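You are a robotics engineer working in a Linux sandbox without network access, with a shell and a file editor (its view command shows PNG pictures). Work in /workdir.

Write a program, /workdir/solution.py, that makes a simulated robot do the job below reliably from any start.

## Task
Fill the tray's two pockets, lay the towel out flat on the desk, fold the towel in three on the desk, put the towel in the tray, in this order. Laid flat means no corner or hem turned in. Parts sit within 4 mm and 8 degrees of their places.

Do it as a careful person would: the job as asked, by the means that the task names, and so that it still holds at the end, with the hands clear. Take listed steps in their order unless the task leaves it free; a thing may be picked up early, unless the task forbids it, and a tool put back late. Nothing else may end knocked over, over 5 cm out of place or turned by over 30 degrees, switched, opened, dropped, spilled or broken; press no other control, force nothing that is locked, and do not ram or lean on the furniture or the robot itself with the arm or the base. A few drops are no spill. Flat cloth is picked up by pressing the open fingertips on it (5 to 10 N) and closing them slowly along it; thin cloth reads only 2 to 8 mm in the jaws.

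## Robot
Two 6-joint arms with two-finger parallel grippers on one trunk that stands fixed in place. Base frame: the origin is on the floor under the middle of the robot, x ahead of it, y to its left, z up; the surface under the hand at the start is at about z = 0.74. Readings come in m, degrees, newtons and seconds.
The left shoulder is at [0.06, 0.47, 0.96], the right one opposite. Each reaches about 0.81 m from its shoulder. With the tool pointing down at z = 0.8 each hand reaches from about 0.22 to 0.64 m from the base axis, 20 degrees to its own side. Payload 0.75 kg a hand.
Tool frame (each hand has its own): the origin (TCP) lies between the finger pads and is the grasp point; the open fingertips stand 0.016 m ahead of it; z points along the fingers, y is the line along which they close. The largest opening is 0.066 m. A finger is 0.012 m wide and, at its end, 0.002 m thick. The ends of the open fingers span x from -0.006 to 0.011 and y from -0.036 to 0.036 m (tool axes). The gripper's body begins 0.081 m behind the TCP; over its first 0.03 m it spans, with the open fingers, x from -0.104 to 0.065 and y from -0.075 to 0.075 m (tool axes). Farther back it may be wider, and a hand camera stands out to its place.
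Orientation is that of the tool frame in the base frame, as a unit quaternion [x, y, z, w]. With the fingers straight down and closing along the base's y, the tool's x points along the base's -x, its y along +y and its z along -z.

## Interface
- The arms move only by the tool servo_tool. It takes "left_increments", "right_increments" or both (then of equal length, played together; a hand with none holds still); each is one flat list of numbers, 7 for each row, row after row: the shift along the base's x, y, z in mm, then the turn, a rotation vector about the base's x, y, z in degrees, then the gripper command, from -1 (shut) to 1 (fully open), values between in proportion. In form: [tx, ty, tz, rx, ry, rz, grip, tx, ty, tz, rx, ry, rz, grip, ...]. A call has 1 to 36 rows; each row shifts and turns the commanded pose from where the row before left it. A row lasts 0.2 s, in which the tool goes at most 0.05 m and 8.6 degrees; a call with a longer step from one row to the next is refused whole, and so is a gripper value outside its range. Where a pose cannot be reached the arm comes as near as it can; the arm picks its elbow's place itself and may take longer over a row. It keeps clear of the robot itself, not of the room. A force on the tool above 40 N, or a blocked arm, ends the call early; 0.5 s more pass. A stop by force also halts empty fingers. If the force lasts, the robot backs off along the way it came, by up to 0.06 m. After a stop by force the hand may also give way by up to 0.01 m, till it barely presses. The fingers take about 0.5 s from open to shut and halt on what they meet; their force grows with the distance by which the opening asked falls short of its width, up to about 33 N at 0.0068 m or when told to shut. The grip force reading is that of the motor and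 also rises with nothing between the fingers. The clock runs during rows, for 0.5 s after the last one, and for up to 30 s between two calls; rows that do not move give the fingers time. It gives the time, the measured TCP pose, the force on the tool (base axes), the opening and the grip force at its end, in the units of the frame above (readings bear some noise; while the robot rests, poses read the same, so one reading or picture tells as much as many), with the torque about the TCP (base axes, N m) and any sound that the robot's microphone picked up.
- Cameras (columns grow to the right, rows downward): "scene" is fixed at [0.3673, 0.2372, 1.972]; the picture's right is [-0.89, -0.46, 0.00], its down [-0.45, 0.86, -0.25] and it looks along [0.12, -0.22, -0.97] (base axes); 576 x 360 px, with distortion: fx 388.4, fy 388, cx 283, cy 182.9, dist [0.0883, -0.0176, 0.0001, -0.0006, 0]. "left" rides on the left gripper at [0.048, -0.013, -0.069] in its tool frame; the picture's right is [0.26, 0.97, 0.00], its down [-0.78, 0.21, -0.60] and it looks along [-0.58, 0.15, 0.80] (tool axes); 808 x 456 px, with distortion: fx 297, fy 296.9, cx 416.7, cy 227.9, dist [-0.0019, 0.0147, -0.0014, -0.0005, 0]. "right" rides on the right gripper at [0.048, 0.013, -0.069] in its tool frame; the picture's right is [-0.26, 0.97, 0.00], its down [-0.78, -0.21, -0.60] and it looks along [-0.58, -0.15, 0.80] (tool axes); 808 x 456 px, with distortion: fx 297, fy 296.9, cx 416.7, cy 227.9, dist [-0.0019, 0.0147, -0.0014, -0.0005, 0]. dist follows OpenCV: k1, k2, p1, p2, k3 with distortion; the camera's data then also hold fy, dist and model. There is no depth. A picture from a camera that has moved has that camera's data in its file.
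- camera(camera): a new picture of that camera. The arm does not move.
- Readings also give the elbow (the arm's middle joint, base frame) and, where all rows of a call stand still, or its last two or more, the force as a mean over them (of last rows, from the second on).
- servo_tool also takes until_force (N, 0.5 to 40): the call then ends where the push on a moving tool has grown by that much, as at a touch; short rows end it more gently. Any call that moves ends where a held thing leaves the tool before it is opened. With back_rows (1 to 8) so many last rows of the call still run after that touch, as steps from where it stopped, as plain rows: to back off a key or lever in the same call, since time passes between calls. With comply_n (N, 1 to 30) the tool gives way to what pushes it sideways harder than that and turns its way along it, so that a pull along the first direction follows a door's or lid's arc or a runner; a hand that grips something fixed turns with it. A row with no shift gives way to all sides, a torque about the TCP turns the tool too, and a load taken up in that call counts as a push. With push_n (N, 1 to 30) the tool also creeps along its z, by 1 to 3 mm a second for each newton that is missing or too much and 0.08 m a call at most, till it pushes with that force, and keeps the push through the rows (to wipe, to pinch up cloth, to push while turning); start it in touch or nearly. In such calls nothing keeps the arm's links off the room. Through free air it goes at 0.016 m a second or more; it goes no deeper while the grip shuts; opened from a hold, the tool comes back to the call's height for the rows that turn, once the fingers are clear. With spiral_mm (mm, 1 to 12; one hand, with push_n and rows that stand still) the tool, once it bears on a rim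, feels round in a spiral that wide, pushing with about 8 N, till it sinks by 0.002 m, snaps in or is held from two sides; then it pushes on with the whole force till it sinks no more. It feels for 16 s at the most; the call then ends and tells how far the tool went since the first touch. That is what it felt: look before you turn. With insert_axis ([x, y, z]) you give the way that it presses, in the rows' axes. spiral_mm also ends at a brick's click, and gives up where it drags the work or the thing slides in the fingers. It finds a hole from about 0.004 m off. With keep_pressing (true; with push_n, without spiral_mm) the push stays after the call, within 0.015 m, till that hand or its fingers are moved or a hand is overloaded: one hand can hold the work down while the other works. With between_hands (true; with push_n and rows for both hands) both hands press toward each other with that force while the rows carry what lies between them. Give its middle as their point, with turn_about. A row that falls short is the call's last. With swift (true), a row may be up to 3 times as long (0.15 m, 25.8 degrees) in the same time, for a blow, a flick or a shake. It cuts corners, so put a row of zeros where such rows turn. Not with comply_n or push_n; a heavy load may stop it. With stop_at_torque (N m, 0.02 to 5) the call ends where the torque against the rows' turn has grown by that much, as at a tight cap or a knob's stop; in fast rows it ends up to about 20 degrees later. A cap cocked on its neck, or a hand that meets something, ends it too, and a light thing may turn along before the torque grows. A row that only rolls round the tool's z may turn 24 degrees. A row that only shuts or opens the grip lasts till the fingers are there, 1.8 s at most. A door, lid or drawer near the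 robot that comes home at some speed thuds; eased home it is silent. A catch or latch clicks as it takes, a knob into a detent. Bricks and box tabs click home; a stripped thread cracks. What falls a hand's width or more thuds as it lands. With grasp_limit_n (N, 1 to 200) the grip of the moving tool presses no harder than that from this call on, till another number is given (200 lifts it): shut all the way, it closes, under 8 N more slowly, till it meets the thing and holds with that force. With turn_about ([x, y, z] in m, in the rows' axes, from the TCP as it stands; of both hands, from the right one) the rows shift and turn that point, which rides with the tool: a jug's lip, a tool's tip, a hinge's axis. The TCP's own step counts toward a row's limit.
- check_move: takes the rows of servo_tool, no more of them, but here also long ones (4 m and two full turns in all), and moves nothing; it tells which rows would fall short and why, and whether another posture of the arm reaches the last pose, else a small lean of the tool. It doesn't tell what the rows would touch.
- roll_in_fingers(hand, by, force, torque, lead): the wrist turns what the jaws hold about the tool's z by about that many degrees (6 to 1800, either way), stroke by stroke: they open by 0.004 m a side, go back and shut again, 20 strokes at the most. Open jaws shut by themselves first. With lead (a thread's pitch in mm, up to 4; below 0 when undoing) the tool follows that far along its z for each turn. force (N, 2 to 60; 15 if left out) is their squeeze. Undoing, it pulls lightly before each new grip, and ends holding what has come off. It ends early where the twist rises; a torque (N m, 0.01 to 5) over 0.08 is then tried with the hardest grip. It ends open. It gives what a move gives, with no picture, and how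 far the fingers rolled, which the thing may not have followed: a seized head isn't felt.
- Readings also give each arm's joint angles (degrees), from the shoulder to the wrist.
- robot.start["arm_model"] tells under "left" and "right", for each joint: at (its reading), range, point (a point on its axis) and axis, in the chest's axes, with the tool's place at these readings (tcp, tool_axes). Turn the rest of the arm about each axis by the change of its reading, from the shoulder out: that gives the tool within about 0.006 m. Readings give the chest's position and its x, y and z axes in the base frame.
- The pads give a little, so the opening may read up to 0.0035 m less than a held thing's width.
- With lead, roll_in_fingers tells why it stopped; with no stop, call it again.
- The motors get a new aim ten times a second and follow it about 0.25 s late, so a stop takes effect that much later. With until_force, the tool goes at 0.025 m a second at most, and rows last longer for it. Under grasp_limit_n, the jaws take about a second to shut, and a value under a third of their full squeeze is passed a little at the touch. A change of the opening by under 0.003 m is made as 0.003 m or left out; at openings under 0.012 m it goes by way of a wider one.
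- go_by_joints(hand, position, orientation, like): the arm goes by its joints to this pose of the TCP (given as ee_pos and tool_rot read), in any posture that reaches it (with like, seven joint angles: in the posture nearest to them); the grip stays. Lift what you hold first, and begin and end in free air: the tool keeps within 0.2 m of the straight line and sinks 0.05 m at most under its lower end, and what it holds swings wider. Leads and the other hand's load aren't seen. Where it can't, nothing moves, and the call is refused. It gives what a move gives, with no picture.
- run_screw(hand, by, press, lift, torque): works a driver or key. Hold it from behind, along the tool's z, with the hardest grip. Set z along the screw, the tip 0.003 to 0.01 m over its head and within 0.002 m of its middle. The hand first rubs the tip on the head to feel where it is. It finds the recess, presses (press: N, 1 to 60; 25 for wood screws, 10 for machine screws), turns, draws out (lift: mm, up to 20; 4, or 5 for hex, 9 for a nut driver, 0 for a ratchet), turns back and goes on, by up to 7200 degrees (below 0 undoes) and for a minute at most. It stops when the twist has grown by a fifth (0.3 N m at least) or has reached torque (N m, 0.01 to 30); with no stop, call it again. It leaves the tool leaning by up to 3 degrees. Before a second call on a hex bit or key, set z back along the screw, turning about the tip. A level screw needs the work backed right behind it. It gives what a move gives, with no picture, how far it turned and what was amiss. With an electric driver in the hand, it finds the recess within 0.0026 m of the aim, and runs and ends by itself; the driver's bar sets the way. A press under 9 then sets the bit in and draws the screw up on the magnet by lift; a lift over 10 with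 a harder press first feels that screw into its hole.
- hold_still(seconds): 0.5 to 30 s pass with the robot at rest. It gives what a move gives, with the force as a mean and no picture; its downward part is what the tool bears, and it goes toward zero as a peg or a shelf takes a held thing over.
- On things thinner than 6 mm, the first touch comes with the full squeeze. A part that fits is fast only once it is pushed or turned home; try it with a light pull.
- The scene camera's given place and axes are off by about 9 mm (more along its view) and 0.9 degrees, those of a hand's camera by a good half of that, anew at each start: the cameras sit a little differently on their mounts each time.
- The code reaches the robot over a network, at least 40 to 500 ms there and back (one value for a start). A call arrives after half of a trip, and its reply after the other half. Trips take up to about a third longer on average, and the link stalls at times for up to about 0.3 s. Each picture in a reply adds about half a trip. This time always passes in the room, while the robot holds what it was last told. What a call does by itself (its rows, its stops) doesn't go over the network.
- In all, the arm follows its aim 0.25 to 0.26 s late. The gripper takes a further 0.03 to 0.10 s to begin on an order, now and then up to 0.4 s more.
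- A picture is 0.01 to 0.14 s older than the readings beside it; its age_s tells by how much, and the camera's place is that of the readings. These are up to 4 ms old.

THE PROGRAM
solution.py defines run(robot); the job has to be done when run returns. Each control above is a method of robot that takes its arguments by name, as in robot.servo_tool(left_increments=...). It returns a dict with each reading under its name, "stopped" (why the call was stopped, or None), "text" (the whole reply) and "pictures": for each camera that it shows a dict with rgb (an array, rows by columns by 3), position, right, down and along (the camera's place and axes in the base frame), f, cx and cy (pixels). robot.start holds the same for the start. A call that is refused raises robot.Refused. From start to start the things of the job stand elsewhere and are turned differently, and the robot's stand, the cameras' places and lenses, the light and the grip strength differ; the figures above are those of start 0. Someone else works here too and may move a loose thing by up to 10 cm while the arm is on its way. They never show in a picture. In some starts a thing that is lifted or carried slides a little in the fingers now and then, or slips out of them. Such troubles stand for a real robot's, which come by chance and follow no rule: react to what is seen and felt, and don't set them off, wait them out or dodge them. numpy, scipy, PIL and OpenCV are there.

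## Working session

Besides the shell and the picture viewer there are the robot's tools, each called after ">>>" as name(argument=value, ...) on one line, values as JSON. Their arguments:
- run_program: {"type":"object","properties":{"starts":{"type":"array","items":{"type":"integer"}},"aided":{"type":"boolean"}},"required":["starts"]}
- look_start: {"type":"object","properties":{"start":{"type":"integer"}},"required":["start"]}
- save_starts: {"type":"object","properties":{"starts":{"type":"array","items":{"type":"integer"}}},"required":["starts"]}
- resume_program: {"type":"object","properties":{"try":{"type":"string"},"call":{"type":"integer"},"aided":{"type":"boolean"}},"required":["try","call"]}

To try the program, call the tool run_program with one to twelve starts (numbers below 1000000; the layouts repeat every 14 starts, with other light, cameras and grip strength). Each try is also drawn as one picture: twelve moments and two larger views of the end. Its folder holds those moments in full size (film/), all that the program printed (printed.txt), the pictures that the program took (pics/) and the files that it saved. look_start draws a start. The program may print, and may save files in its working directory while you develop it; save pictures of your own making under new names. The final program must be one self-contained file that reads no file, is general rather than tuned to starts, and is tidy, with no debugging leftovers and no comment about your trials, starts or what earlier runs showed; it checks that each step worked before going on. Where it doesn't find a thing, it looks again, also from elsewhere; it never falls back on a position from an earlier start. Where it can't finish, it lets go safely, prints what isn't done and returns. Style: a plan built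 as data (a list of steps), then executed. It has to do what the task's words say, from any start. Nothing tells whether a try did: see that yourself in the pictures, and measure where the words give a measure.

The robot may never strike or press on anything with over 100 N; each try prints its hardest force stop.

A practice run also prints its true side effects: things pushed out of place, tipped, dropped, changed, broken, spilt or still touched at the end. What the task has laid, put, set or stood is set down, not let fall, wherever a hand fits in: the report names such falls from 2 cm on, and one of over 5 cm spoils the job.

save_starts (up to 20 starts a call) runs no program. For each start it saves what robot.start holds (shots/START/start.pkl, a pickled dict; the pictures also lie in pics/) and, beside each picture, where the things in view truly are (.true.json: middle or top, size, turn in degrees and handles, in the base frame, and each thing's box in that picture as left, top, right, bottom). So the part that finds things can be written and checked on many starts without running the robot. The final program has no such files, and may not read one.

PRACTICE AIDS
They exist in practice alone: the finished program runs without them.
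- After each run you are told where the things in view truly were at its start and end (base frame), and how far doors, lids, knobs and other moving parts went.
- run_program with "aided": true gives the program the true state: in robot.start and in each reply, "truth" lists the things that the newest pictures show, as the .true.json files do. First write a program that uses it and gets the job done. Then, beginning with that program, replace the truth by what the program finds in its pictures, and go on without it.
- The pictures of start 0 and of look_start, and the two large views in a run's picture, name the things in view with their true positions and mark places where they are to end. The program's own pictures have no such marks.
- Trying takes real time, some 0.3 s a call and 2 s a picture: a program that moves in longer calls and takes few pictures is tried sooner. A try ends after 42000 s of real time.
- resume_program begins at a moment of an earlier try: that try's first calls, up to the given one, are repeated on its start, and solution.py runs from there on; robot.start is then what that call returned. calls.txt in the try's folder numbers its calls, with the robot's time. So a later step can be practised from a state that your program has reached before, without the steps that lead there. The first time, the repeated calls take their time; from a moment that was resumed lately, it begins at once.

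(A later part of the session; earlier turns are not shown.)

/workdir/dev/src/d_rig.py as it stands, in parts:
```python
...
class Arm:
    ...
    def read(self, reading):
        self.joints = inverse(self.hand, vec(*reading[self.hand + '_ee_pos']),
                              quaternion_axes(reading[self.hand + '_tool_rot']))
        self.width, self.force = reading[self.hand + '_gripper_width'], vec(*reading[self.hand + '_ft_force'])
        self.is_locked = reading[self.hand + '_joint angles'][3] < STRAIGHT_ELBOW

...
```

```bash
cd /workdir && wc -l dev/src/*.py && cat dev/dbg.py && cat dev/x3.py
```

```text
  192 dev/src/a_geometry.py
  348 dev/src/b_model.py
  204 dev/src/c_parts_sight.py
   98 dev/src/c_towel_sight.py
  255 dev/src/d_rig.py
  315 dev/src/e_parts.py
  469 dev/src/g_towel.py
   71 dev/src/z_plan.py
 1952 total


# ======================= development wrapper (not part of the final program)
import pickle, traceback, time as _time, copy as _copy, os as _os
np.set_printoptions(precision=3, suppress=True, linewidth=200)
_log = open('log.txt', 'w')
class D: limit = 520; calls = []; views = []; truth = []; t = 0.0; depth = 0; rig = None; reading = None; stack = []
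def print(*a): _log.write('%6.1f #%d ' % (D.t, len(D.calls)) + ' ' * D.depth + ' '.join(str(x) for x in a) + '\n'); _log.flush()
class Recorder:
    def __init__(s, robot): s.robot = robot; s.start = robot.start; s.Refused = robot.Refused
    def call(s, name, kw):
        if D.t > D.limit: raise RuntimeError('time limit')
        try: r = getattr(s.robot, name)(**kw)
        except s.Refused as e: print('REFUSED', e); D.calls.append((name, kw, 'refused')); raise
        keep = {k: v for k, v in r.items() if k not in ('pictures', 'text')}
        keep['pictures'] = {n: {k: v for k, v in p.items() if k != 'rgb'} for n, p in r.get('pictures', {}).items()}
        D.calls.append((name, kw, keep)); D.t = r.get('time', D.t) or D.t
        if name == 'camera': D.truth = r.get('truth') or []
        else: D.reading = r
        if r.get('stopped'): print('STOPPED', r['stopped'])
        elif 'short' in r.get('text', ''): t = r['text']; i = t.find('short'); print('SHORT', t[max(i - 60, 0):i + 120].replace('\n', ' | '))
        return r
    def servo_tool(s, **kw): return s.call('servo_tool', kw)
    def camera(s, **kw): return s.call('camera', kw)
    def hold_still(s, **kw): return s.call('hold_still', kw)
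    def go_by_joints(s, **kw): print('UNLOCK'); return s.call('go_by_joints', kw)
def true(name): return next((t for t in D.truth if name in t['name']), None)
def brief(x):
    if isinstance(x, Part): return x.name
    if isinstance(x, View): return x.name
    if isinstance(x, (Rig, Outline)): return ''
    if isinstance(x, Placing): return 'P(%s tilt %.1f yaw %.1f sup %.2f)' % ((1000 * x.point).round(1), x.tilt, heading(x.axes[:, 0]), x.support)
    if isinstance(x, (tuple, list)): return '(' + ', '.join(brief(y) for y in x[:6]) + ')'
    if isinstance(x, dict): return '{' + ', '.join(brief(k) + ':' + brief(y) for k, y in x.items()) + '}'
    if isinstance(x, np.ndarray): return str(x) if x.size < 13 else 'arr'
    if isinstance(x, float): return '%.3f' % x
    return str(x).replace('\n', '')[:160]
def trace(name, after=None, enter=False):
    if name not in globals(): return
    f = globals()[name]
    def g(*a, **k):
        if enter: print('>', name, *map(brief, a))
        D.depth += 1; D.stack.append(name); t0 = _time.process_time()
        try: r = f(*a, **k)
        finally: D.depth -= 1; D.stack.pop()
        if not enter or r is not None or after: print('<', name, *([] if enter else map(brief, a)), '=', brief(r), after(r, *a) if after else '', '' if enter else '[%.1fs]' % (_time.process_time() - t0))
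        return r
    globals()[name] = g
    for st in PLAN:
        if st.action is f: st.action = g
def part_truth(r, rig, part, *a):
    t = true(part.name); T = true('gift tray')
    if t is None: return 'not in view'
    s = 'TRUE %s tilt %s yaw %s' % ((1000 * np.array(t['centre'])).round(), t['tilt'], t['yaw'])
    if T and t['centre'][1] < -0.2: s += ' pocket off %s' % (1000 * ((np.array(t['centre'][:2]) - T['centre'][:2]) @ turn(0, 0, T['yaw'] + 90)[:2, :2] - part.pocket)).round(1)
    return s
def tray_truth(r, rig, *a):
    T = true('gift tray'); return 'tray %s desk %s TRUE %s' % (rig.model.tray, rig.model.desk, T and (T['centre'], T['yaw']))
def towel_truth(*a):
    t = true('towel')
    return t and 'TOWEL open %s top %s %s' % (t['lies_open'], t['top_z'], np.array(t['own_corners']).round(3).tolist())
_look = Rig.look
def look(rig, name):
    v = _look(rig, name); m = rig.model
    D.views.append(dict(call=len(D.calls), name=name, width=v.width, state=m.state.copy(), cov=m.cov.astype(np.float32), gain=dict(m.gain), mount=m.mount, stack=list(D.stack),
                        arms={h: (a.pose.copy(), a.joints.copy(), a.jaw, a.width) for h, a in rig.arms.items()}, parts={p.name: (q.point, q.axes) for p, q in rig.parts.items()}))
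    return v
Rig.look = look
_settle = Rig.settle
def settle(rig, hand, pose, *a):
    n = len(D.calls); _settle(rig, hand, pose, *a); e = rig.arms[hand].measured - pose
    print('settle', len(D.calls) - n, (1000 * e[:3]).round(1), e[3:].round(1))
Rig.settle = settle
for n in ('bring', 'insert', 'find', 'pick', 'set_down', 'stand_up', 'free_hands'): trace(n, enter=True)
trace('survey', tray_truth, True); trace('sight', part_truth); trace('refit_tray', tray_truth)
trace('regard_grip', lambda r, rig, part, grip: 'room %s ' % brief(in_room(rig.arms['right'].tool, r[0])) + 'est off %s ' % (1000 * (rig.model.to_tray(in_room(rig.arms['right'].tool, r[0]).point) - part.pocket)).round(1) + part_truth(r, rig, part))
def outline_text(o):
    if not o.found: return 'none'
    L, W, st = o.measures(); b = o.box()
    return 'area %.2f c %s L %s W %s stray %.0f guess %.0f flat %s corners %s' % (o.area / TOWEL_LENGTH / TOWEL_WIDTH, o.centre, (1000 * L).round(), (1000 * W).round(), 1000 * st, 1000 * o.guesswork, o.is_flat,
        ' '.join('(%.0f,%.0f a%.0f b%.0f)' % (*(1000 * c.point), c.angle, 1000 * c.bluntness) for e in b.values() for c in e.values()))
_oinit = Outline.__init__
def oinit(o, model, views, *a):
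    _oinit(o, model, views, *a)
    if 'find' in D.stack: return
    print('outline', [v.name for v in views], outline_text(o)); print('   ', towel_truth())
    best = np.zeros(MAP.xy.shape[:2]); im = np.zeros(MAP.xy.shape[:2] + (3,), np.float32)
    for v in views:
        rgb, seen = from_above(v, MAP, o.z); w = seen / norm(MAP.points(o.z) - v.camera.place) ** 3 * (v.camera.place[2] - o.z)
        im[w > best] = rgb[w > best]; best = np.maximum(best, w)
    im = np.clip(im, 0, 255).astype(np.uint8)[..., ::-1].copy()
    for p in o.rim[::3]: i = np.round(MAP.index(p)).astype(int); im[i[0], i[1]] = (255, 255, 255)
    t = true('towel')
    for k, c in enumerate(t['own_corners'] if t else []):
        i = MAP.index(c); cv2.circle(im, (int(round(i[1])), int(round(i[0]))), 2, (0, 0, 255) if c[2] < 0.755 else (255, 0, 255), -1)
    D.pic = ('o%03d_%s.png' % (len(D.calls), (D.stack or ['x'])[0]), im); cv2.imwrite(*D.pic)
Outline.__init__ = oinit
def after_shut(r, rig, pinches):
    name, im = D.pic
    for hand, p in pinches.items():
        a = axes_of(p.pose)
        for s in (-1, 1):
            e = [MAP.index(p.pose[:3] + a @ vec(x, s * p.opening / 2, 0.0155)) for x in (0, 0.01)]
            cv2.line(im, *[(int(round(i[1])), int(round(i[0]))) for i in e], (0, 255, 255), 1)
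    cv2.imwrite(name, im)
    return ' '.join('%s w %.1f' % (h, 1000 * rig.arms[h].width) for h in pinches)
_shut = shut_on_cloth
def shut_on_cloth(rig, pinches):
    for h, p in pinches.items(): print('pressed', h, rig.arms[h].pose, 'deeper %.1f' % (1000 * (p.pose - rig.arms[h].pose)[2]), 'miss', (1000 * (rig.arms[h].measured - rig.arms[h].pose)[:3]).round(1), 'F', D.reading[h + '_ft_force'])
    r = _shut(rig, pinches); print('shut', r, after_shut(r, rig, pinches), 'span %.3f' % span_of(rig)); return r
def with_look(name, cams):
    f = globals()[name]
    def g(rig, *a, **k):
        r = f(rig, *a, **k)
        for c in cams: rig.look(c)
        print('after', name, brief(r), towel_truth(), {h: (x.measured[:3].round(3).tolist(), x.width) for h, x in rig.arms.items()})
        return r
    globals()[name] = g
for n in ('take_corner', 'take_tail', 'take_neighbour', 'spread', 'flatten', 'fold_near_third', 'fold_far_third', 'check_folds', 'stow', 'haul', 'lay_aside', 'lay_away', 'lay_toward'): trace(n, enter=True)
_run = run
def run(robot):
    try: _run(Recorder(robot))
    except Exception: print(traceback.format_exc())
    st = {k: v for k, v in robot.start.items() if k != 'pictures'}
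    pickle.dump(dict(calls=D.calls, views=D.views, start=st), open('log.pkl', 'wb'))
_draw = draw
def draw(rig, lines, step=0.045, rest=0):
    _draw(rig, lines, step, rest)
    if D.stack[-1:] == ['take_neighbour'] and rest or D.stack[-1:] == ['stow']:
        rig.look('scene'); print('held at', {h: (a.measured[:3].round(3).tolist(), a.width) for h, a in rig.arms.items()}, towel_truth())
trace('hanging_offsets'); trace('stretch', lambda r, rig: 'asked %.3f F %s %s w %.1f %.1f' % (rig.arms['left'].pose[1] - rig.arms['right'].pose[1], rig.arms['left'].force, rig.arms['right'].force, 1000 * rig.arms['left'].width, 1000 * rig.arms['right'].width))
trace('lies_in_tray', lambda r, rig: 'rim %s %s TRUE %s' % (rig.model.to_tray(rig.towel.rim).min(0), rig.model.to_tray(rig.towel.rim).max(0), (np.array(true('towel')['corners'])[:, :2] - true('gift tray')['centre'][:2]).round(3).tolist()) if true('towel') and rig.towel.found else '')
```

```bash
cd /workdir && cp -r dev/src dev/src_017 && sed -i 's/limit = 520/limit = 650/' dev/dbg.py && python3 dev/mk.py dbg.py x3.py && python3 -c "import ast;ast.parse(open('solution.py').read())" && cat dev/src/d_rig.py dev/src/g_towel.py
```

```text
# ---------------------------------------------------------------- moving

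OPEN = 0.066
ROW_SHIFT, ROW_TURN, CALL_ROWS = 0.0495, 8.5, 36
JOINT_PLAY = vec(0.2, 0.45, 0.32, 0.06, 0.02, 0.17)
HAND_CORNERS = np.array([(x, y, -0.081) for x in (-0.104, 0.065) for y in (-0.04, 0.04)]
                        + [(0, -0.075, -0.081), (0, 0.075, -0.081), (0.068, 0, -0.06)])
PARKED = {hand: vec(0.26, 0.48 * SIDE[hand], 1.08, 0, -12, 0) for hand in HANDS}
TRAVEL_Z = 0.9
STRAIGHT_ELBOW = 12.0


class Halt(Trouble):
    """The robot ended a move early."""


def leaning(point, yaw, lean=0.0, roll=0.0):
    """The pose whose fingers lean toward the side that the hand's camera looks to, and roll along the jaws."""
    return vec(*point, yaw, *(lean * toward(yaw) + roll * toward(yaw + 90)))


def outward(hand, point, lean=0.0):
    """The pose of a hand that points away from its shoulder."""
    return leaning(point, bearing_of(hand, point), lean)


def moved(pose, x=0.0, y=0.0, z=0.0):
    return pose + vec(x, y, z, 0, 0, 0)


def is_clear(hand, pose, jaw):
    """Whether the hand keeps off the desk and off the robot's own platform and shoulder."""
    axes = axes_of(pose)
    body = pose[:3] + HAND_CORNERS @ axes.T
    fingers = [np.linspace((tip, side * (jaw / 2 + 0.003), 0.016), (root, side * (jaw / 2 + 0.04), -0.075), 12)
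               for tip, root in ((-0.006, -0.02), (0.011, 0.03)) for side in (-1, 1)]
    points = np.r_[body, pose[:3] + np.concatenate(fingers) @ axes.T]
    on_platform = (points[:, 0] < PLATFORM_END + 0.018) & (points[:, 2] < PLATFORM_Z + 0.008)
    on_shoulder = (norm(points[:, :2] - SHOULDER[hand][:2]) < 0.105) & (points[:, 2] < 0.94)
    return body[:, 2].min() > DESK_Z + 0.008 and not np.any(on_platform | on_shoulder)


def limited(v, length):
    return v * min(1.0, length / max(norm(v), 1e-9))


@dataclass
class Leg:
    """A straight piece of a hand's way, which takes at least so many rows; None keeps what was."""
    pose: np.ndarray = None
    jaw: float = None
    rows: int = 1


class Arm:
    """Turns true poses into rows. Friction keeps each joint a fixed play behind its aim, so the rows lead by that."""

    def __init__(self, hand, model, reading):
        self.hand, self.model, self.jaw = hand, model, OPEN
        self.read(reading)
        self.resume()

    def read(self, reading):
        self.joints = inverse(self.hand, vec(*reading[self.hand + '_ee_pos']),
                              quaternion_axes(reading[self.hand + '_tool_rot']))
        self.width, self.force = reading[self.hand + '_gripper_width'], vec(*reading[self.hand + '_ft_force'])
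        self.is_locked = reading[self.hand + '_joint angles'][3] < STRAIGHT_ELBOW

    @property
    def tool(self):
        return self.model.tool(self.hand, self.joints)

    @property
    def measured(self):
        return pose_of(self.hand, *self.tool)

    def reaches(self, pose, jaw=OPEN):
        q = self.model.joints(self.hand, pose)
        return (self.model.wrist_span(self.hand, pose) < WORKING_SPAN and q[1] < 69 and 15 < q[4] < 120
                and np.all(np.abs(q) < 170) and is_clear(self.hand, pose, jaw))

    def reaching(self, pose):
        """A pose with as much more lean away from the shoulder as the arm needs to get there with ease."""
        bearing = bearing_of(self.hand, pose)
        for lean in range(88):
            leant = vec(*pose[:3], bearing + wrap(pose[3] - bearing), *(pose[4:] + lean * toward(bearing)))
            if self.model.wrist_span(self.hand, leant) < EASY_SPAN:
                break
        return leant

    def anchor(self):
        """Counts further rows from where the joints are, so that the next move makes up what the last one missed."""
        self.aim = self.joints
        self.command = forward(self.hand, self.joints + JOINT_PLAY * self.slack)

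    def resume(self):
        """Goes on from where the hand has come to rest."""
        self.pose, self.slack = self.measured, np.zeros(6)
        self.jaw = min(self.width, OPEN) if self.jaw else 0.0
        self.anchor()

    def row(self, pose, jaw):
        joints = self.model.joints(self.hand, pose)
        self.slack = np.clip(self.slack + (joints - self.aim) / 0.06, -1, 1)
        self.aim, self.pose, self.jaw = joints, pose, jaw
        point, axes = forward(self.hand, joints + JOINT_PLAY * self.slack)
        shift = limited(point - self.command[0], ROW_SHIFT)
        rotation = limited(rotvec(axes @ self.command[1].T), ROW_TURN)
        self.command = (self.command[0] + shift, turn(*rotation) @ self.command[1])
        return [float(value) for value in (*(1000 * shift), *rotation, np.clip(2 * jaw / OPEN - 1, -1, 1))]


class Rig:
    """The robot in true coordinates, with what has been seen of the loose things."""

    def __init__(self, robot):
        self.robot, self.model = robot, Model(robot.start)
        self.arms = {hand: Arm(hand, self.model, robot.start) for hand in HANDS}
        self.parts, self.searches, self.towel, self.let_go_at = {}, Counter(), None, None

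    def look(self, name):
        picture = self.robot.camera(camera=name)['pictures'][name]
        if name in HANDS:
            return self.model.view(name, picture, self.arms[name].joints, self.arms[name].width)
        return self.model.view(name, picture)

    def go(self, ways, step=0.045, touching=False):
        """Moves hands along their ways, leg by leg together; touching tells that they end pressed on something."""
        ways = {hand: [leg if isinstance(leg, Leg) else Leg(leg) for leg in (way if isinstance(way, list) else [way])]
                for hand, way in ways.items()}
        paths = {hand: [vec(*self.arms[hand].pose, self.arms[hand].jaw)] for hand in ways}
        for legs in zip(*ways.values()):
            goals = [vec(*(path[-1][:6] if leg.pose is None else leg.pose), path[-1][6] if leg.jaw is None else leg.jaw)
                     for leg, path in zip(legs, paths.values())]
            count = max(max(leg.rows, norm((goal - path[-1])[:3]) / step, norm((goal - path[-1])[3:6]) / 7.5)
                        for leg, goal, path in zip(legs, goals, paths.values()))
            for goal, path in zip(goals, paths.values()):
                path.extend(np.linspace(path[-1], goal, int(np.ceil(count - 1e-6)) + 1)[1:])
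        for first in range(1, len(next(iter(paths.values()))), CALL_ROWS):
            self.play({hand: path[first:first + CALL_ROWS] for hand, path in paths.items()}, touching)

    def play(self, paths, touching):
        rows = {hand + '_increments': sum((self.arms[hand].row(point[:6], point[6]) for point in path), [])
                for hand, path in paths.items()}
        try:
            reading = self.robot.servo_tool(**rows)
        except self.robot.Refused as refusal:
            reading = dict(self.robot.hold_still(seconds=0.5), stopped=str(refusal))
        for hand, arm in self.arms.items():
            arm.read(reading)
            if hand in paths and (reading['stopped'] or norm(arm.tool[0] - arm.pose[:3]) > 0.035):
                arm.resume()
            elif hand in paths and not touching:
                arm.anchor()
        locked = [hand for hand in paths if self.arms[hand].is_locked]
        for hand in locked:
            self.unlock(hand)
        if reading['stopped'] or locked:
            raise Halt(reading['stopped'] or 'an arm was overstretched')

    def unlock(self, hand):
        """Bends an elbow that has swung through its straight place, from where no row brings it back."""
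        arm = self.arms[hand]
        x, y, z = arm.tool[0] - vec(*(0.08 * toward(bearing_of(hand, arm.pose))), 0)
        joints = self.model.joints(hand, arm.reaching(outward(hand, (x, y, max(z, TRAVEL_Z)))))
        point, axes = forward(hand, joints)
        try:
            arm.read(self.robot.go_by_joints(hand=hand, position=point.tolist(), like=np.insert(joints, 2, 0).tolist(),
                                             orientation=Rotation.from_matrix(axes).as_quat().tolist()))
        except self.robot.Refused as refusal:
            raise Halt(str(refusal)) from None
        arm.resume()

    def bear(self, ways, step=0.045):
        """A move onto something, which may as well end early at the robot's force limit."""
        try:
            self.go(ways, step, touching=True)
        except Halt as halt:
            if 'force' not in str(halt):
                raise

    def settle(self, hand, pose, within=0.0008):
        """Repeats a small move until the hand has got there."""
        for _ in range(4):
            miss = self.arms[hand].measured - pose
            if norm(miss[:3]) < within and norm(miss[3:]) < 900 * within:
                break
            self.go({hand: Leg(pose, rows=2)})

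    def travel(self, goals, jaw=None):
        """Takes empty hands to poses by a way that is well above everything on the desk."""
        ways = {}
        for hand, goal in goals.items():
            start = self.arms[hand].pose
            height = TRAVEL_Z * (norm(goal[:2] - start[:2]) > 0.03 or abs(goal[3] - start[3]) > 30)
            ways[hand] = [moved(start, z=max(height - start[2], 0)), Leg(moved(goal, z=max(height - goal[2], 0)), jaw), goal]
        self.go(ways)

    def park(self, hands=HANDS):
        away = {hand: PARKED[hand] for hand in hands if norm(self.arms[hand].pose - PARKED[hand]) > 0.01}
        if away:
            self.travel(away, OPEN)


# ---------------------------------------------------------------- the survey

def covered(rig, view, *placings):
    """The pixels of a view in which loose things may hide edges of desk and tray."""
    mask = cv2.dilate((towel_evidence(view) > 0.5).astype(np.uint8), np.ones((9, 9), np.uint8))
    for part, placing in (*rig.parts.items(), *placings):
        corners = view.camera.project(placing.corners(part)).clip(-2000, 3000).astype(np.int32)
        cv2.fillConvexPoly(mask, cv2.convexHull(corners), 1)
        cv2.polylines(mask, [cv2.convexHull(corners)], True, 1, 13)
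    return mask


def locate_tray(rig):
    """Finds the tray afresh, if need be with the right hand's camera; returns the scene camera's view."""
    rig.park()
    scene = rig.look('scene')
    tray = rough_tray(scene)
    for y in (-0.3, -0.4, -0.15):
        if tray is None:
            rig.travel({'right': leaning((0.42, y, 1.13), -90, -8)}, OPEN)
            tray = rough_tray(rig.look('right'))
    if tray is None:
        raise Trouble('the tray is not to be seen')
    rig.model.assume('tray', tray)
    return scene


def survey(rig):
    """Finds desk and tray, and calibrates both arms and all cameras on their edges."""
    model = rig.model
    scene = locate_tray(rig)
    model.assume('desk', rough_desk(scene, model.over_tray(ROOM.xy, 0.02)))
    model.fit_room(scene, covered(rig, scene))
    x, y, _ = model.tray
    stations = [(leaning((0.30, 0.30, 1.05), -10, -15), leaning((0.36, -0.12, 1.0), 85, 12)),
                (PARKED['left'], leaning((x - 0.15, y, 1.02), 0, -10)),
                (leaning((0.38, 0.42, 0.95), -100), leaning((x - 0.02, y + 0.05, 0.95), -90)),
                (leaning((0.45, 0.12, 0.97), -100, 10), leaning((x - 0.15, y + 0.03, 0.9), 0)),
                (leaning((0.33, 0.18, 0.95), 20), leaning((x - 0.13, y - 0.02, 0.88), 90))]
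    fitted = dict.fromkeys(HANDS, 0)
    for number, poses in enumerate(stations):
        rig.go(dict(zip(HANDS, poses)))
        for hand in HANDS:
            view = rig.look(hand)
            if number < 3:
                model.fit_fingers(view)
            fitted[hand] += model.fit_room(view, covered(rig, view))
    if min(fitted.values()) < 3:
        raise Trouble('the edges of desk and tray do not fit the hands\' pictures')


# ---------------------------------------------------------------- pinching cloth

FINGERTIP = vec(0.005, 0, 0.0155)
FACING = {hand: -90 * SIDE[hand] for hand in HANDS}
DEEPEST_Z, HELD_LOW_Z = DESK_Z - 0.0035, DESK_Z + 0.029
TIP_DEPTH, HEM_DEPTH, HEM_MARGIN = 0.025, 0.035, 0.019
NEAREST_HEM = 0.258
LEAST_CLOTH = 0.0025
FIRM_PRESS = 13.0
ARM_GIVE = 0.0019  # metres for each newton, with the hand a metre from the shoulder


@dataclass
class Pinch:
    """The open jaws press down in a pose and shut while the hand slides, so that one finger can stay in place."""
    pose: np.ndarray
    opening: float
    slide: np.ndarray


def pinch_at(arm, point, yaws, z=DESK_Z + 0.0005, least=0, opening=OPEN, slide=(0.0, 0.0), roll=0.0):
    """The pinch that shuts on a point, with the yaw that is best by its given cost and its lean; None if out of reach."""
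    bearing = bearing_of(arm.hand, point)
    choices = [(cost + lean + 0.2 * abs(wrap(yaw - bearing)), bearing + wrap(yaw - bearing), lean)
               for yaw, cost in yaws for lean in range(least, 33, 2) if abs(wrap(yaw - bearing)) < 125]
    for _, yaw, lean in sorted(choices):
        pose = leaning((*(point - slide), z), yaw, lean, roll * np.sign(np.dot(slide, toward(yaw + 90))))
        pose[:3] -= axes_of(pose) @ FINGERTIP
        if arm.reaches(moved(pose, z=0.002), opening) and arm.reaches(moved(pose, *slide, 0.04), 0):
            return Pinch(pose, opening, vec(*slide))
    return None


def tip_pinch(arm, corner, deeper=0.0):
    """Gathers a tip from both sides; a narrow one farther in, where there is more cloth."""
    depth = TIP_DEPTH + deeper + 0.02 * (corner.angle < 45)
    yaws = [(heading(corner.inward) + half + off, 0.5 * abs(off)) for half in (0, 180) for off in range(-50, 51, 5)]
    return pinch_at(arm, corner.point + depth * corner.inward, yaws)


def hem_pinch(arm, corner, partner, deeper):
    """Gathers the hem that runs from a corner to its partner: the inner finger stays, the outer one sweeps it in."""
    along = corner.side_toward(partner)
    inward = across(along) * np.sign(across(along) @ corner.inward)
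    point = corner.point + HEM_MARGIN * along + (HEM_DEPTH + deeper) * inward
    least = 12 if norm(partner - corner.point) > 0.24 else 22
    pinches = (pinch_at(arm, point, [(heading(along) + off, abs(off)) for off in range(-30, 31, 10)], least=least,
                        opening=0.05, slide=0.024 * inward, roll=roll) for roll in (5, 1))
    return next(filter(None, pinches), None)


def too_near(outline):
    """By how much the near hem lies too close to the robot for a pinch of the usual depth."""
    return max(NEAREST_HEM - min(corner.point[0] for corner in outline.box()[NEAR].values()), 0.0)


def end_pinches(rig, end):
    """A choice of pinches for both hands, at the two corners of an end that is about as wide as the towel."""
    def choose(outline, deeper):
        corners = outline.box()[end]
        if not 0.19 < norm(corners['left'].point - corners['right'].point) < TOWEL_WIDTH + 0.03:
            return dict.fromkeys(HANDS)
        deeper = too_near(outline) * (end == NEAR)
        return {hand: hem_pinch(arm, corners[hand], corners[OTHER[hand]].point, deeper) for hand, arm in rig.arms.items()}
    return choose


def overview(rig, z=DESK_Z + CLOTH / 2):
< truncated lines 326-409 >
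...als[hand][:3] - way[-1][:3]) for hand, way in ways.items()) / step + 1e-6))
        for hand, way in ways.items():
            way += [rig.arms[hand].reaching(pose) for pose in np.linspace(way[-1], goals[hand], count + 1)[1:]]
    rig.go({hand: way[1:] + [Leg(rows=rest)] * bool(rest) for hand, way in ways.items()}, step=step + 0.001)


def facing(hand, point, tilt=(0.0, 0.0)):
    """The pose of a hand that faces the other one; it leans in, so that their bodies keep apart."""
    return leaning(point, FACING[hand], 15) + vec(0, 0, 0, 0, *tilt)


def abreast(way, span):
    """The lines of both hands for a way of the point between them, given by x, z and the fingers' tilt toward x."""
    return {hand: [facing(hand, (x, SIDE[hand] * span / 2, z), (tilt, 0)) for x, z, tilt in way] for hand in HANDS}


def span_of(rig):
    return norm(rig.arms['left'].tool[0] - rig.arms['right'].tool[0])


# ---------------------------------------------------------------- opening the towel

TRAILS = {'left': (-0.08, 0.35), 'right': (0.09, -0.19)}
TRAIL_HEIGHTS = ((0.0, 1.235), (0.52, 1.135), (0.86, 0.96), (1.0, 0.79))
SLACK_DIAGONAL, SLACK_WIDTH = 0.385, 0.225


def hanging_x(rig):
    """How near to the robot the towel can hang and still be over the desk."""
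    return max(rig.model.desk[0, 0] + 0.03, 0.25)


def trail_line(rig, hand):
    return vec(hanging_x(rig) + 0.02, TRAILS[hand][0]), vec(0.66, TRAILS[hand][1])


def trail(rig, hand, heights):
    """Hangs the towel from one hand and lands it on a slant, so that its lowest corner is dragged out behind."""
    top, end = trail_line(rig, hand)
    start = rig.arms[hand].pose
    rise = [(*(start[:2] + share * (top - start[:2])), max(z, start[2])) for share, z in ((0.3, 1.1), (0.7, 1.28), (1.0, 1.28))]
    draw(rig, {hand: [outward(hand, point) for point in rise]}, rest=4)
    draw(rig, {hand: [outward(hand, (*(top + share * (end - top)), z)) for share, z in heights]})


def drop(rig, hands):
    """Lets go of cloth that is held just above the desk."""
    rig.go({hand: [Leg(jaw=0.045, rows=2), moved(rig.arms[hand].pose, *(-0.002 * rig.arms[hand].pose[4:]), 0.07)] for hand in hands})


def lay_aside(rig, hand):
    rig.park([OTHER[hand]])
    trail(rig, hand, TRAIL_HEIGHTS)
    rig.let_go_at = rig.arms[hand].pose[:2]
    drop(rig, [hand])


def haul(rig, outline):
    """Takes the towel just anywhere and trails it, which opens it and brings a corner within reach."""
    depth = ndimage.distance_transform_edt(outline.mask) * MAP.cell
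    core = MAP.xy[depth >= min(0.035, depth.max())]
    hand = 'left' if outline.centre[1] > -0.05 else 'right'
    point = outline.centre if rig.model.over_tray(outline.centre) else core[np.argmin(norm(core - SHOULDER[hand][:2]))]
    rig.searches['haul'] += 1
    bearing = bearing_of(hand, point)
    pinch = pinch_at(rig.arms[hand], point, [(bearing + 45 * (rig.searches['haul'] % 3 - 1), 0), (bearing, 20)], DESK_Z + 0.02)
    if pinch is None:
        raise Trouble('the towel is out of reach')
    rig.park([OTHER[hand]])
    rig.travel({hand: moved(pinch.pose, z=0.06)}, OPEN)
    press(rig, {hand: pinch})
    if shut_on_cloth(rig, {hand: pinch}):
        lay_aside(rig, hand)


def take_corner(rig):
    """The left hand takes the tip that stands out farthest, if need be after hauling the towel nearer."""
    def choose(outline, deeper):
        origin = outline.centre if rig.let_go_at is None else rig.let_go_at
        corner = outline.corner(norm(outline.rim - origin) - 0.03 * norm(outline.rim - SHOULDER['left'][:2]))
        pinches = (tip_pinch(rig.arms['left'], corner, deeper + more) for more in (0, 0.012, 0.024))
        return {'left': next(filter(None, pinches), None)}

    for _ in range(4):
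        outline = overview(rig)
        is_stack = outline.is_oblong((0.1, 0.33), (0.1, 0.33), 0.02) or rig.model.over_tray(outline.centre)
        if not is_stack and choose(outline, 0.0)['left'] is not None:
            try:
                grasp(rig, choose, overview, outline)
                return
            except Trouble:
                outline = overview(rig)
        haul(rig, outline)
    raise Trouble('no corner of the towel comes within reach')


def peek(hand, point):
    """A way to look at one spot with a free hand while the other holds the towel."""
    def look(rig):
        back = point - 0.06 * toward(bearing_of(hand, point))
        rig.travel({hand: rig.arms[hand].reaching(outward(hand, (*back, 0.98), -8))}, OPEN)
        return Outline(rig.model, [rig.look(hand), rig.look('scene')])
    return look


def take_tail(rig):
    """The right hand takes the corner that trails farthest behind the left one."""
    def choose(outline, deeper):
        return {'right': tip_pinch(rig.arms['right'], outline.corner(outline.rim @ behind), deeper)}

    top, end = trail_line(rig, 'left')
    behind = unit(top - end)
    rig.park(['right'])
    trail(rig, 'left', TRAIL_HEIGHTS[:-1])
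    grasp(rig, choose, peek('right', top - 0.16 * behind))


def take_neighbour(rig):
    """Lays the slack diagonal down; the right hand then changes to the corner next to the left one's."""
    x, span = hanging_x(rig) + 0.02, min(span_of(rig) + 0.04, SLACK_DIAGONAL)

    def lines(*way):
        return {hand: [outward(hand, (x + ahead, SIDE[hand] * span / 2 - 0.055, z), 5) for ahead, z in way] for hand in HANDS}

    lifts = {'left': 0.15, 'right': 0.27}
    draw(rig, {hand: [moved(rig.arms[hand].pose, z=lifts[hand]), *line] for hand, line in lines((0, 1.15)).items()}, rest=5)
    draw(rig, lines((0, 1.08), (0.13, 1.015), (0.22, 0.92), (0.29, 0.815)))
    held = rig.arms['left'].pose
    rig.go({'left': rig.arms['left'].reaching(vec(*held[:4], 0, -25))})
    drop(rig, ['right'])

    def choose(outline, deeper):
        corner = outline.corner(outline.rim @ toward(155))
        fits = 0.14 < norm(corner.point - held[:2]) < 0.3 and 55 < corner.angle < 130
        return {'right': tip_pinch(rig.arms['right'], corner, deeper + 0.005) if fits else None}

    grasp(rig, choose, peek('right', vec(x + 0.13, 0.04)))


def stretch(rig):
    """Draws the hands apart until the hem between them is nearly straight, or until it holds them back."""
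    for _ in range(7):
        asked = rig.arms['left'].pose[1] - rig.arms['right'].pose[1]
        if asked > SLACK_WIDTH - 0.002 or asked - span_of(rig) > 0.011:
            break
        more = min(0.014, SLACK_WIDTH - asked) / 2
        rig.go({hand: Leg(moved(arm.pose, y=SIDE[hand] * more), rows=2) for hand, arm in rig.arms.items()}, touching=True)
    return min(asked, span_of(rig))


def lay_away(rig, span):
    """Hangs the towel by the held hem and lays it down from near to far, so that its free corners come to lie near."""
    x = hanging_x(rig)
    lines = abreast([(0.38, 1.19, 5), (x, 1.19, 0)], span)
    draw(rig, {hand: [moved(rig.arms[hand].pose, z=0.15), *line] for hand, line in lines.items()}, rest=4)
    span = stretch(rig)
    draw(rig, abreast([(x + 0.02, 1.16, 0), (x + 0.14, 1.1, 5), (x + 0.25, 0.98, 5), (x + 0.35, 0.86, 10), (0.66, 0.79, 10)], span))
    drop(rig, HANDS)


def lay_toward(rig, span, x):
    """Hangs the towel by the held hem, lays it down from far to near until the hands are at x, and sweeps the hem out."""
    draw(rig, abreast([(rig.arms['left'].pose[0], 0.95, 0), (0.55, 1.16, 0), (0.697, 1.14, 0)], span), rest=4)
    draw(rig, abreast([(0.645, 1.11, 0), (x + 0.205, 1.0, 0), (x + 0.065, 0.84, -10), (x, HELD_LOW_Z + 0.001, -20)], span))
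    release(rig, {hand: vec(-1, 0.25 * SIDE[hand]) for hand in HANDS})


def spread(rig):
    lay_away(rig, min(span_of(rig), SLACK_WIDTH))


def lies_ready(rig, outline):
    """Whether the towel lies flat on the desk, square before the robot and within reach."""
    left, right = (corner.point for corner in outline.box()[NEAR].values())
    x, y = (left + right) / 2
    return (outline.is_flat and too_near(outline) < 0.016 and np.all(rig.model.on_desk([left, right], -0.006))
            and x < 0.35 and abs(y) < 0.04 and abs(left[0] - right[0]) < 0.03)


def flatten(rig):
    """Takes the near corners and lays the towel down afresh, end for end unless they are clean, until it lies ready."""
    for number in range(9):
        outline = overview(rig)
        if lies_ready(rig, outline):
            return
        if outline.area < 0.5 * TOWEL_LENGTH * TOWEL_WIDTH or number == 8:
            break
        grasp(rig, end_pinches(rig, NEAR), overview, outline)
        left, right = rig.towel.box()[NEAR].values()
        lengths, widths, _ = rig.towel.measures()
        if left.is_clean and right.is_clean and widths[1] > TOWEL_WIDTH - 0.016 and max(lengths) > 0.315 and number % 4 != 3:
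            lay_toward(rig, span_of(rig) - 0.002, max(rig.model.desk[0, 0] + 0.07, 0.325) + too_near(rig.towel))
        else:
            lay_away(rig, span_of(rig) - 0.002)
    raise Trouble('the towel does not lie flat')


# ---------------------------------------------------------------- folding the towel

HALF_FOLDED = 0.292
FOLDED = HALF_FOLDED / 2 + 0.004
STACK_Z = DESK_Z + 2 * CLOTH
FOLD_TILT = -10


def fold_over(rig, landings, direction, depth, reach, layers, angles):
    """Swings a hem that is held at a given depth along an arc of a given reach, and lays its corners on their landings."""
    lines = {}
    for hand, landing in landings.items():
        end = landing - depth * direction + HEM_MARGIN * unit(landings[OTHER[hand]] - landing)
        lines[hand] = [facing(hand, (*(end - reach * (1 + toward(angle)[0]) * direction),
                                     HELD_LOW_Z + layers * CLOTH * angle / 180 + 0.8 * reach * toward(angle)[1]),
                              FOLD_TILT * direction) for angle in angles]
    draw(rig, lines, step=0.03)
    release(rig, dict.fromkeys(HANDS, direction))


def fold_near_third(rig):
    """Lifts the near end, pulls the far end within reach, and lays the near third over the middle."""
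    grasp(rig, end_pinches(rig, NEAR), overview, rig.towel)
    span, aim = span_of(rig) - 0.002, max(rig.model.desk[0, 0] + HALF_FOLDED + 0.025, 0.555)
    draw(rig, abreast([(0.29, 0.85, 0), (aim - 0.31, 0.93, 0)], span), step=0.03, rest=2)
    pulled = Outline(rig.model, [rig.look('scene')])
    far = pulled.rim[(pulled.rim[:, 0] > 0.45) & (np.abs(pulled.rim[:, 1]) < 0.1)]
    far_x = np.median(far[:, 0]) if len(far) else 0.0
    if abs(far_x - aim) > 0.04:
        far_x = aim
    flap, depth = TOWEL_LENGTH - HALF_FOLDED, HEM_DEPTH + too_near(rig.towel)
    landings = {hand: vec(far_x - HALF_FOLDED + flap, SIDE[hand] * (span / 2 + HEM_MARGIN)) for hand in HANDS}
    fold_over(rig, landings, vec(1, 0), depth, flap - depth + 0.005, 1, (80, 110, 140, 165, 180))
    if not overview(rig).is_oblong(HALF_FOLDED + vec(-0.018, 0.022), TOWEL_WIDTH + vec(-0.015, 0.02), 0.016):
        raise Trouble('the first fold is askew')


def fold_far_third(rig):
    """Lays the far third over the other two."""
    grasp(rig, end_pinches(rig, FAR), overview, rig.towel)
    box = rig.towel.box()
    length = np.mean([box[NEAR][hand].point - box[FAR][hand].point for hand in HANDS], 0)
    direction = unit(length)
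    landings = {hand: box[FAR][hand].point + ((box[NEAR][hand].point - box[FAR][hand].point) @ direction - 0.006) * direction
                for hand in HANDS}
    fold_over(rig, landings, direction, HEM_DEPTH, norm(length) / 2 - HEM_DEPTH - 0.003, 2, (35, 60, 90, 120, 150, 180))


def is_folded(outline):
    sizes = (FOLDED + vec(-0.027, 0.022), TOWEL_WIDTH + vec(-0.018, 0.025))
    return outline.found and (outline.is_oblong(*sizes, 0.02) or outline.is_oblong(*sizes[::-1], 0.02))


def check_folds(rig):
    if not is_folded(overview(rig, STACK_Z)):
        raise Trouble('the folds are askew')


# ---------------------------------------------------------------- stowing the towel

END_DEPTH = 0.04
SHOWN = leaning((0.33, -0.15, 1.09), 0)
# The hand's way into the tray: x in the tray's frame, z, the fingers' tilt, and how much of the towel still hangs.
STOWING_WAY = ((-0.1, 1.09, 0, 1.0), (-0.1, 1.02, 0, 1.0), (-0.05, 0.985, 0, 0.85), (0.035, 0.89, 0, 0.45),
               (0.085, 0.815, 10, 0.1), (0.112, 0.784, 12, 0.0))


def view_of_tray(rig):
    """Looks down into the tray, having found it anew if it is not where it was."""
    for _ in range(2):
        above = leaning((*rig.model.from_tray((0.0, 0.0)), 1.05), rig.model.tray[2] - 90, -10)
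        rig.travel({'right': rig.arms['right'].reaching(above)}, OPEN)
        view = rig.look('right')
        if refit_tray(rig, view):
            return view
        survey(rig)
    raise Trouble('the tray is not to be seen')


def hanging_offsets(rig):
    """How far along x the middle of the hanging towel's upper and lower end lie from the right hand."""
    rig.travel({'left': leaning(SHOWN[:3] + vec(0, 0.29, -0.04), -90, 25)}, OPEN)
    view, sheet = rig.look('left'), Grid((0.04, -0.17), (0.36, 0.17), 0.002)
    points = rig.arms['right'].tool[0] + vec(0, 0.015, 0) + sheet.xy @ np.array([(0, 0, -1.0), (1.0, 0, 0)])
    towel = largest_patch(sample(towel_evidence(view) * (1 - view.hidden), view.camera.project(points)) > 0.5)
    rows = np.flatnonzero(towel.sum(1) * sheet.cell > 0.7 * FOLDED)[:-8]
    if len(rows) * sheet.cell < 0.1:
        raise Trouble('the folded towel does not hang from the hand')
    middles = towel[rows] @ sheet.ys / towel[rows].sum(1)
    return np.polyval(np.polyfit(sheet.xs[rows], middles, 1), (0.0, TOWEL_WIDTH - 0.03))


def stow(rig):
    """Takes the folded towel by one end and lays it into the tray from near to far."""
    def choose(outline, deeper):
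        end, inward = outline.short_end()
        return {'right': pinch_at(rig.arms['right'], end + END_DEPTH * inward, [(heading(inward) - 90, 0)], DESK_Z + 0.009,
                                  slide=0.024 * inward, roll=3)}

    model = rig.model
    rig.park(['left'])
    view_of_tray(rig)
    pinch = grasp(rig, choose, lambda rig: overview(rig, STACK_Z), rig.towel)['right']
    start, inward = rig.arms['right'].pose, unit(pinch.slide)
    draw(rig, {'right': [moved(start, *(0.06 * inward), 0.12), moved(start, *(0.08 * inward), 0.29), SHOWN]})
    upper, lower = hanging_offsets(rig)
    line = [vec(*model.from_tray((x, -upper - hanging * (lower - upper))), z, model.tray[2] + 90, *(tilt * toward(model.tray[2])))
            for x, z, tilt, hanging in STOWING_WAY]
    draw(rig, {'right': line[:1]}, step=0.02, rest=6)
    draw(rig, {'right': line[1:]}, step=0.025)
    release(rig, {'right': 0.7 * toward(model.tray[2])})
    if not lies_in_tray(rig):
        raise Trouble('the towel does not lie neatly within the tray')


def lies_in_tray(rig):
    outline = rig.towel = Outline(rig.model, [view_of_tray(rig), rig.look('scene')], TRAY_FLOOR_Z + 2 * CLOTH)
    rim = rig.model.to_tray(outline.rim)
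    return is_folded(outline) and rim[:, 0].min() > BLOCK_END - 0.006 and np.all(np.abs(rim) < TRAY_HALF - 0.002)
```

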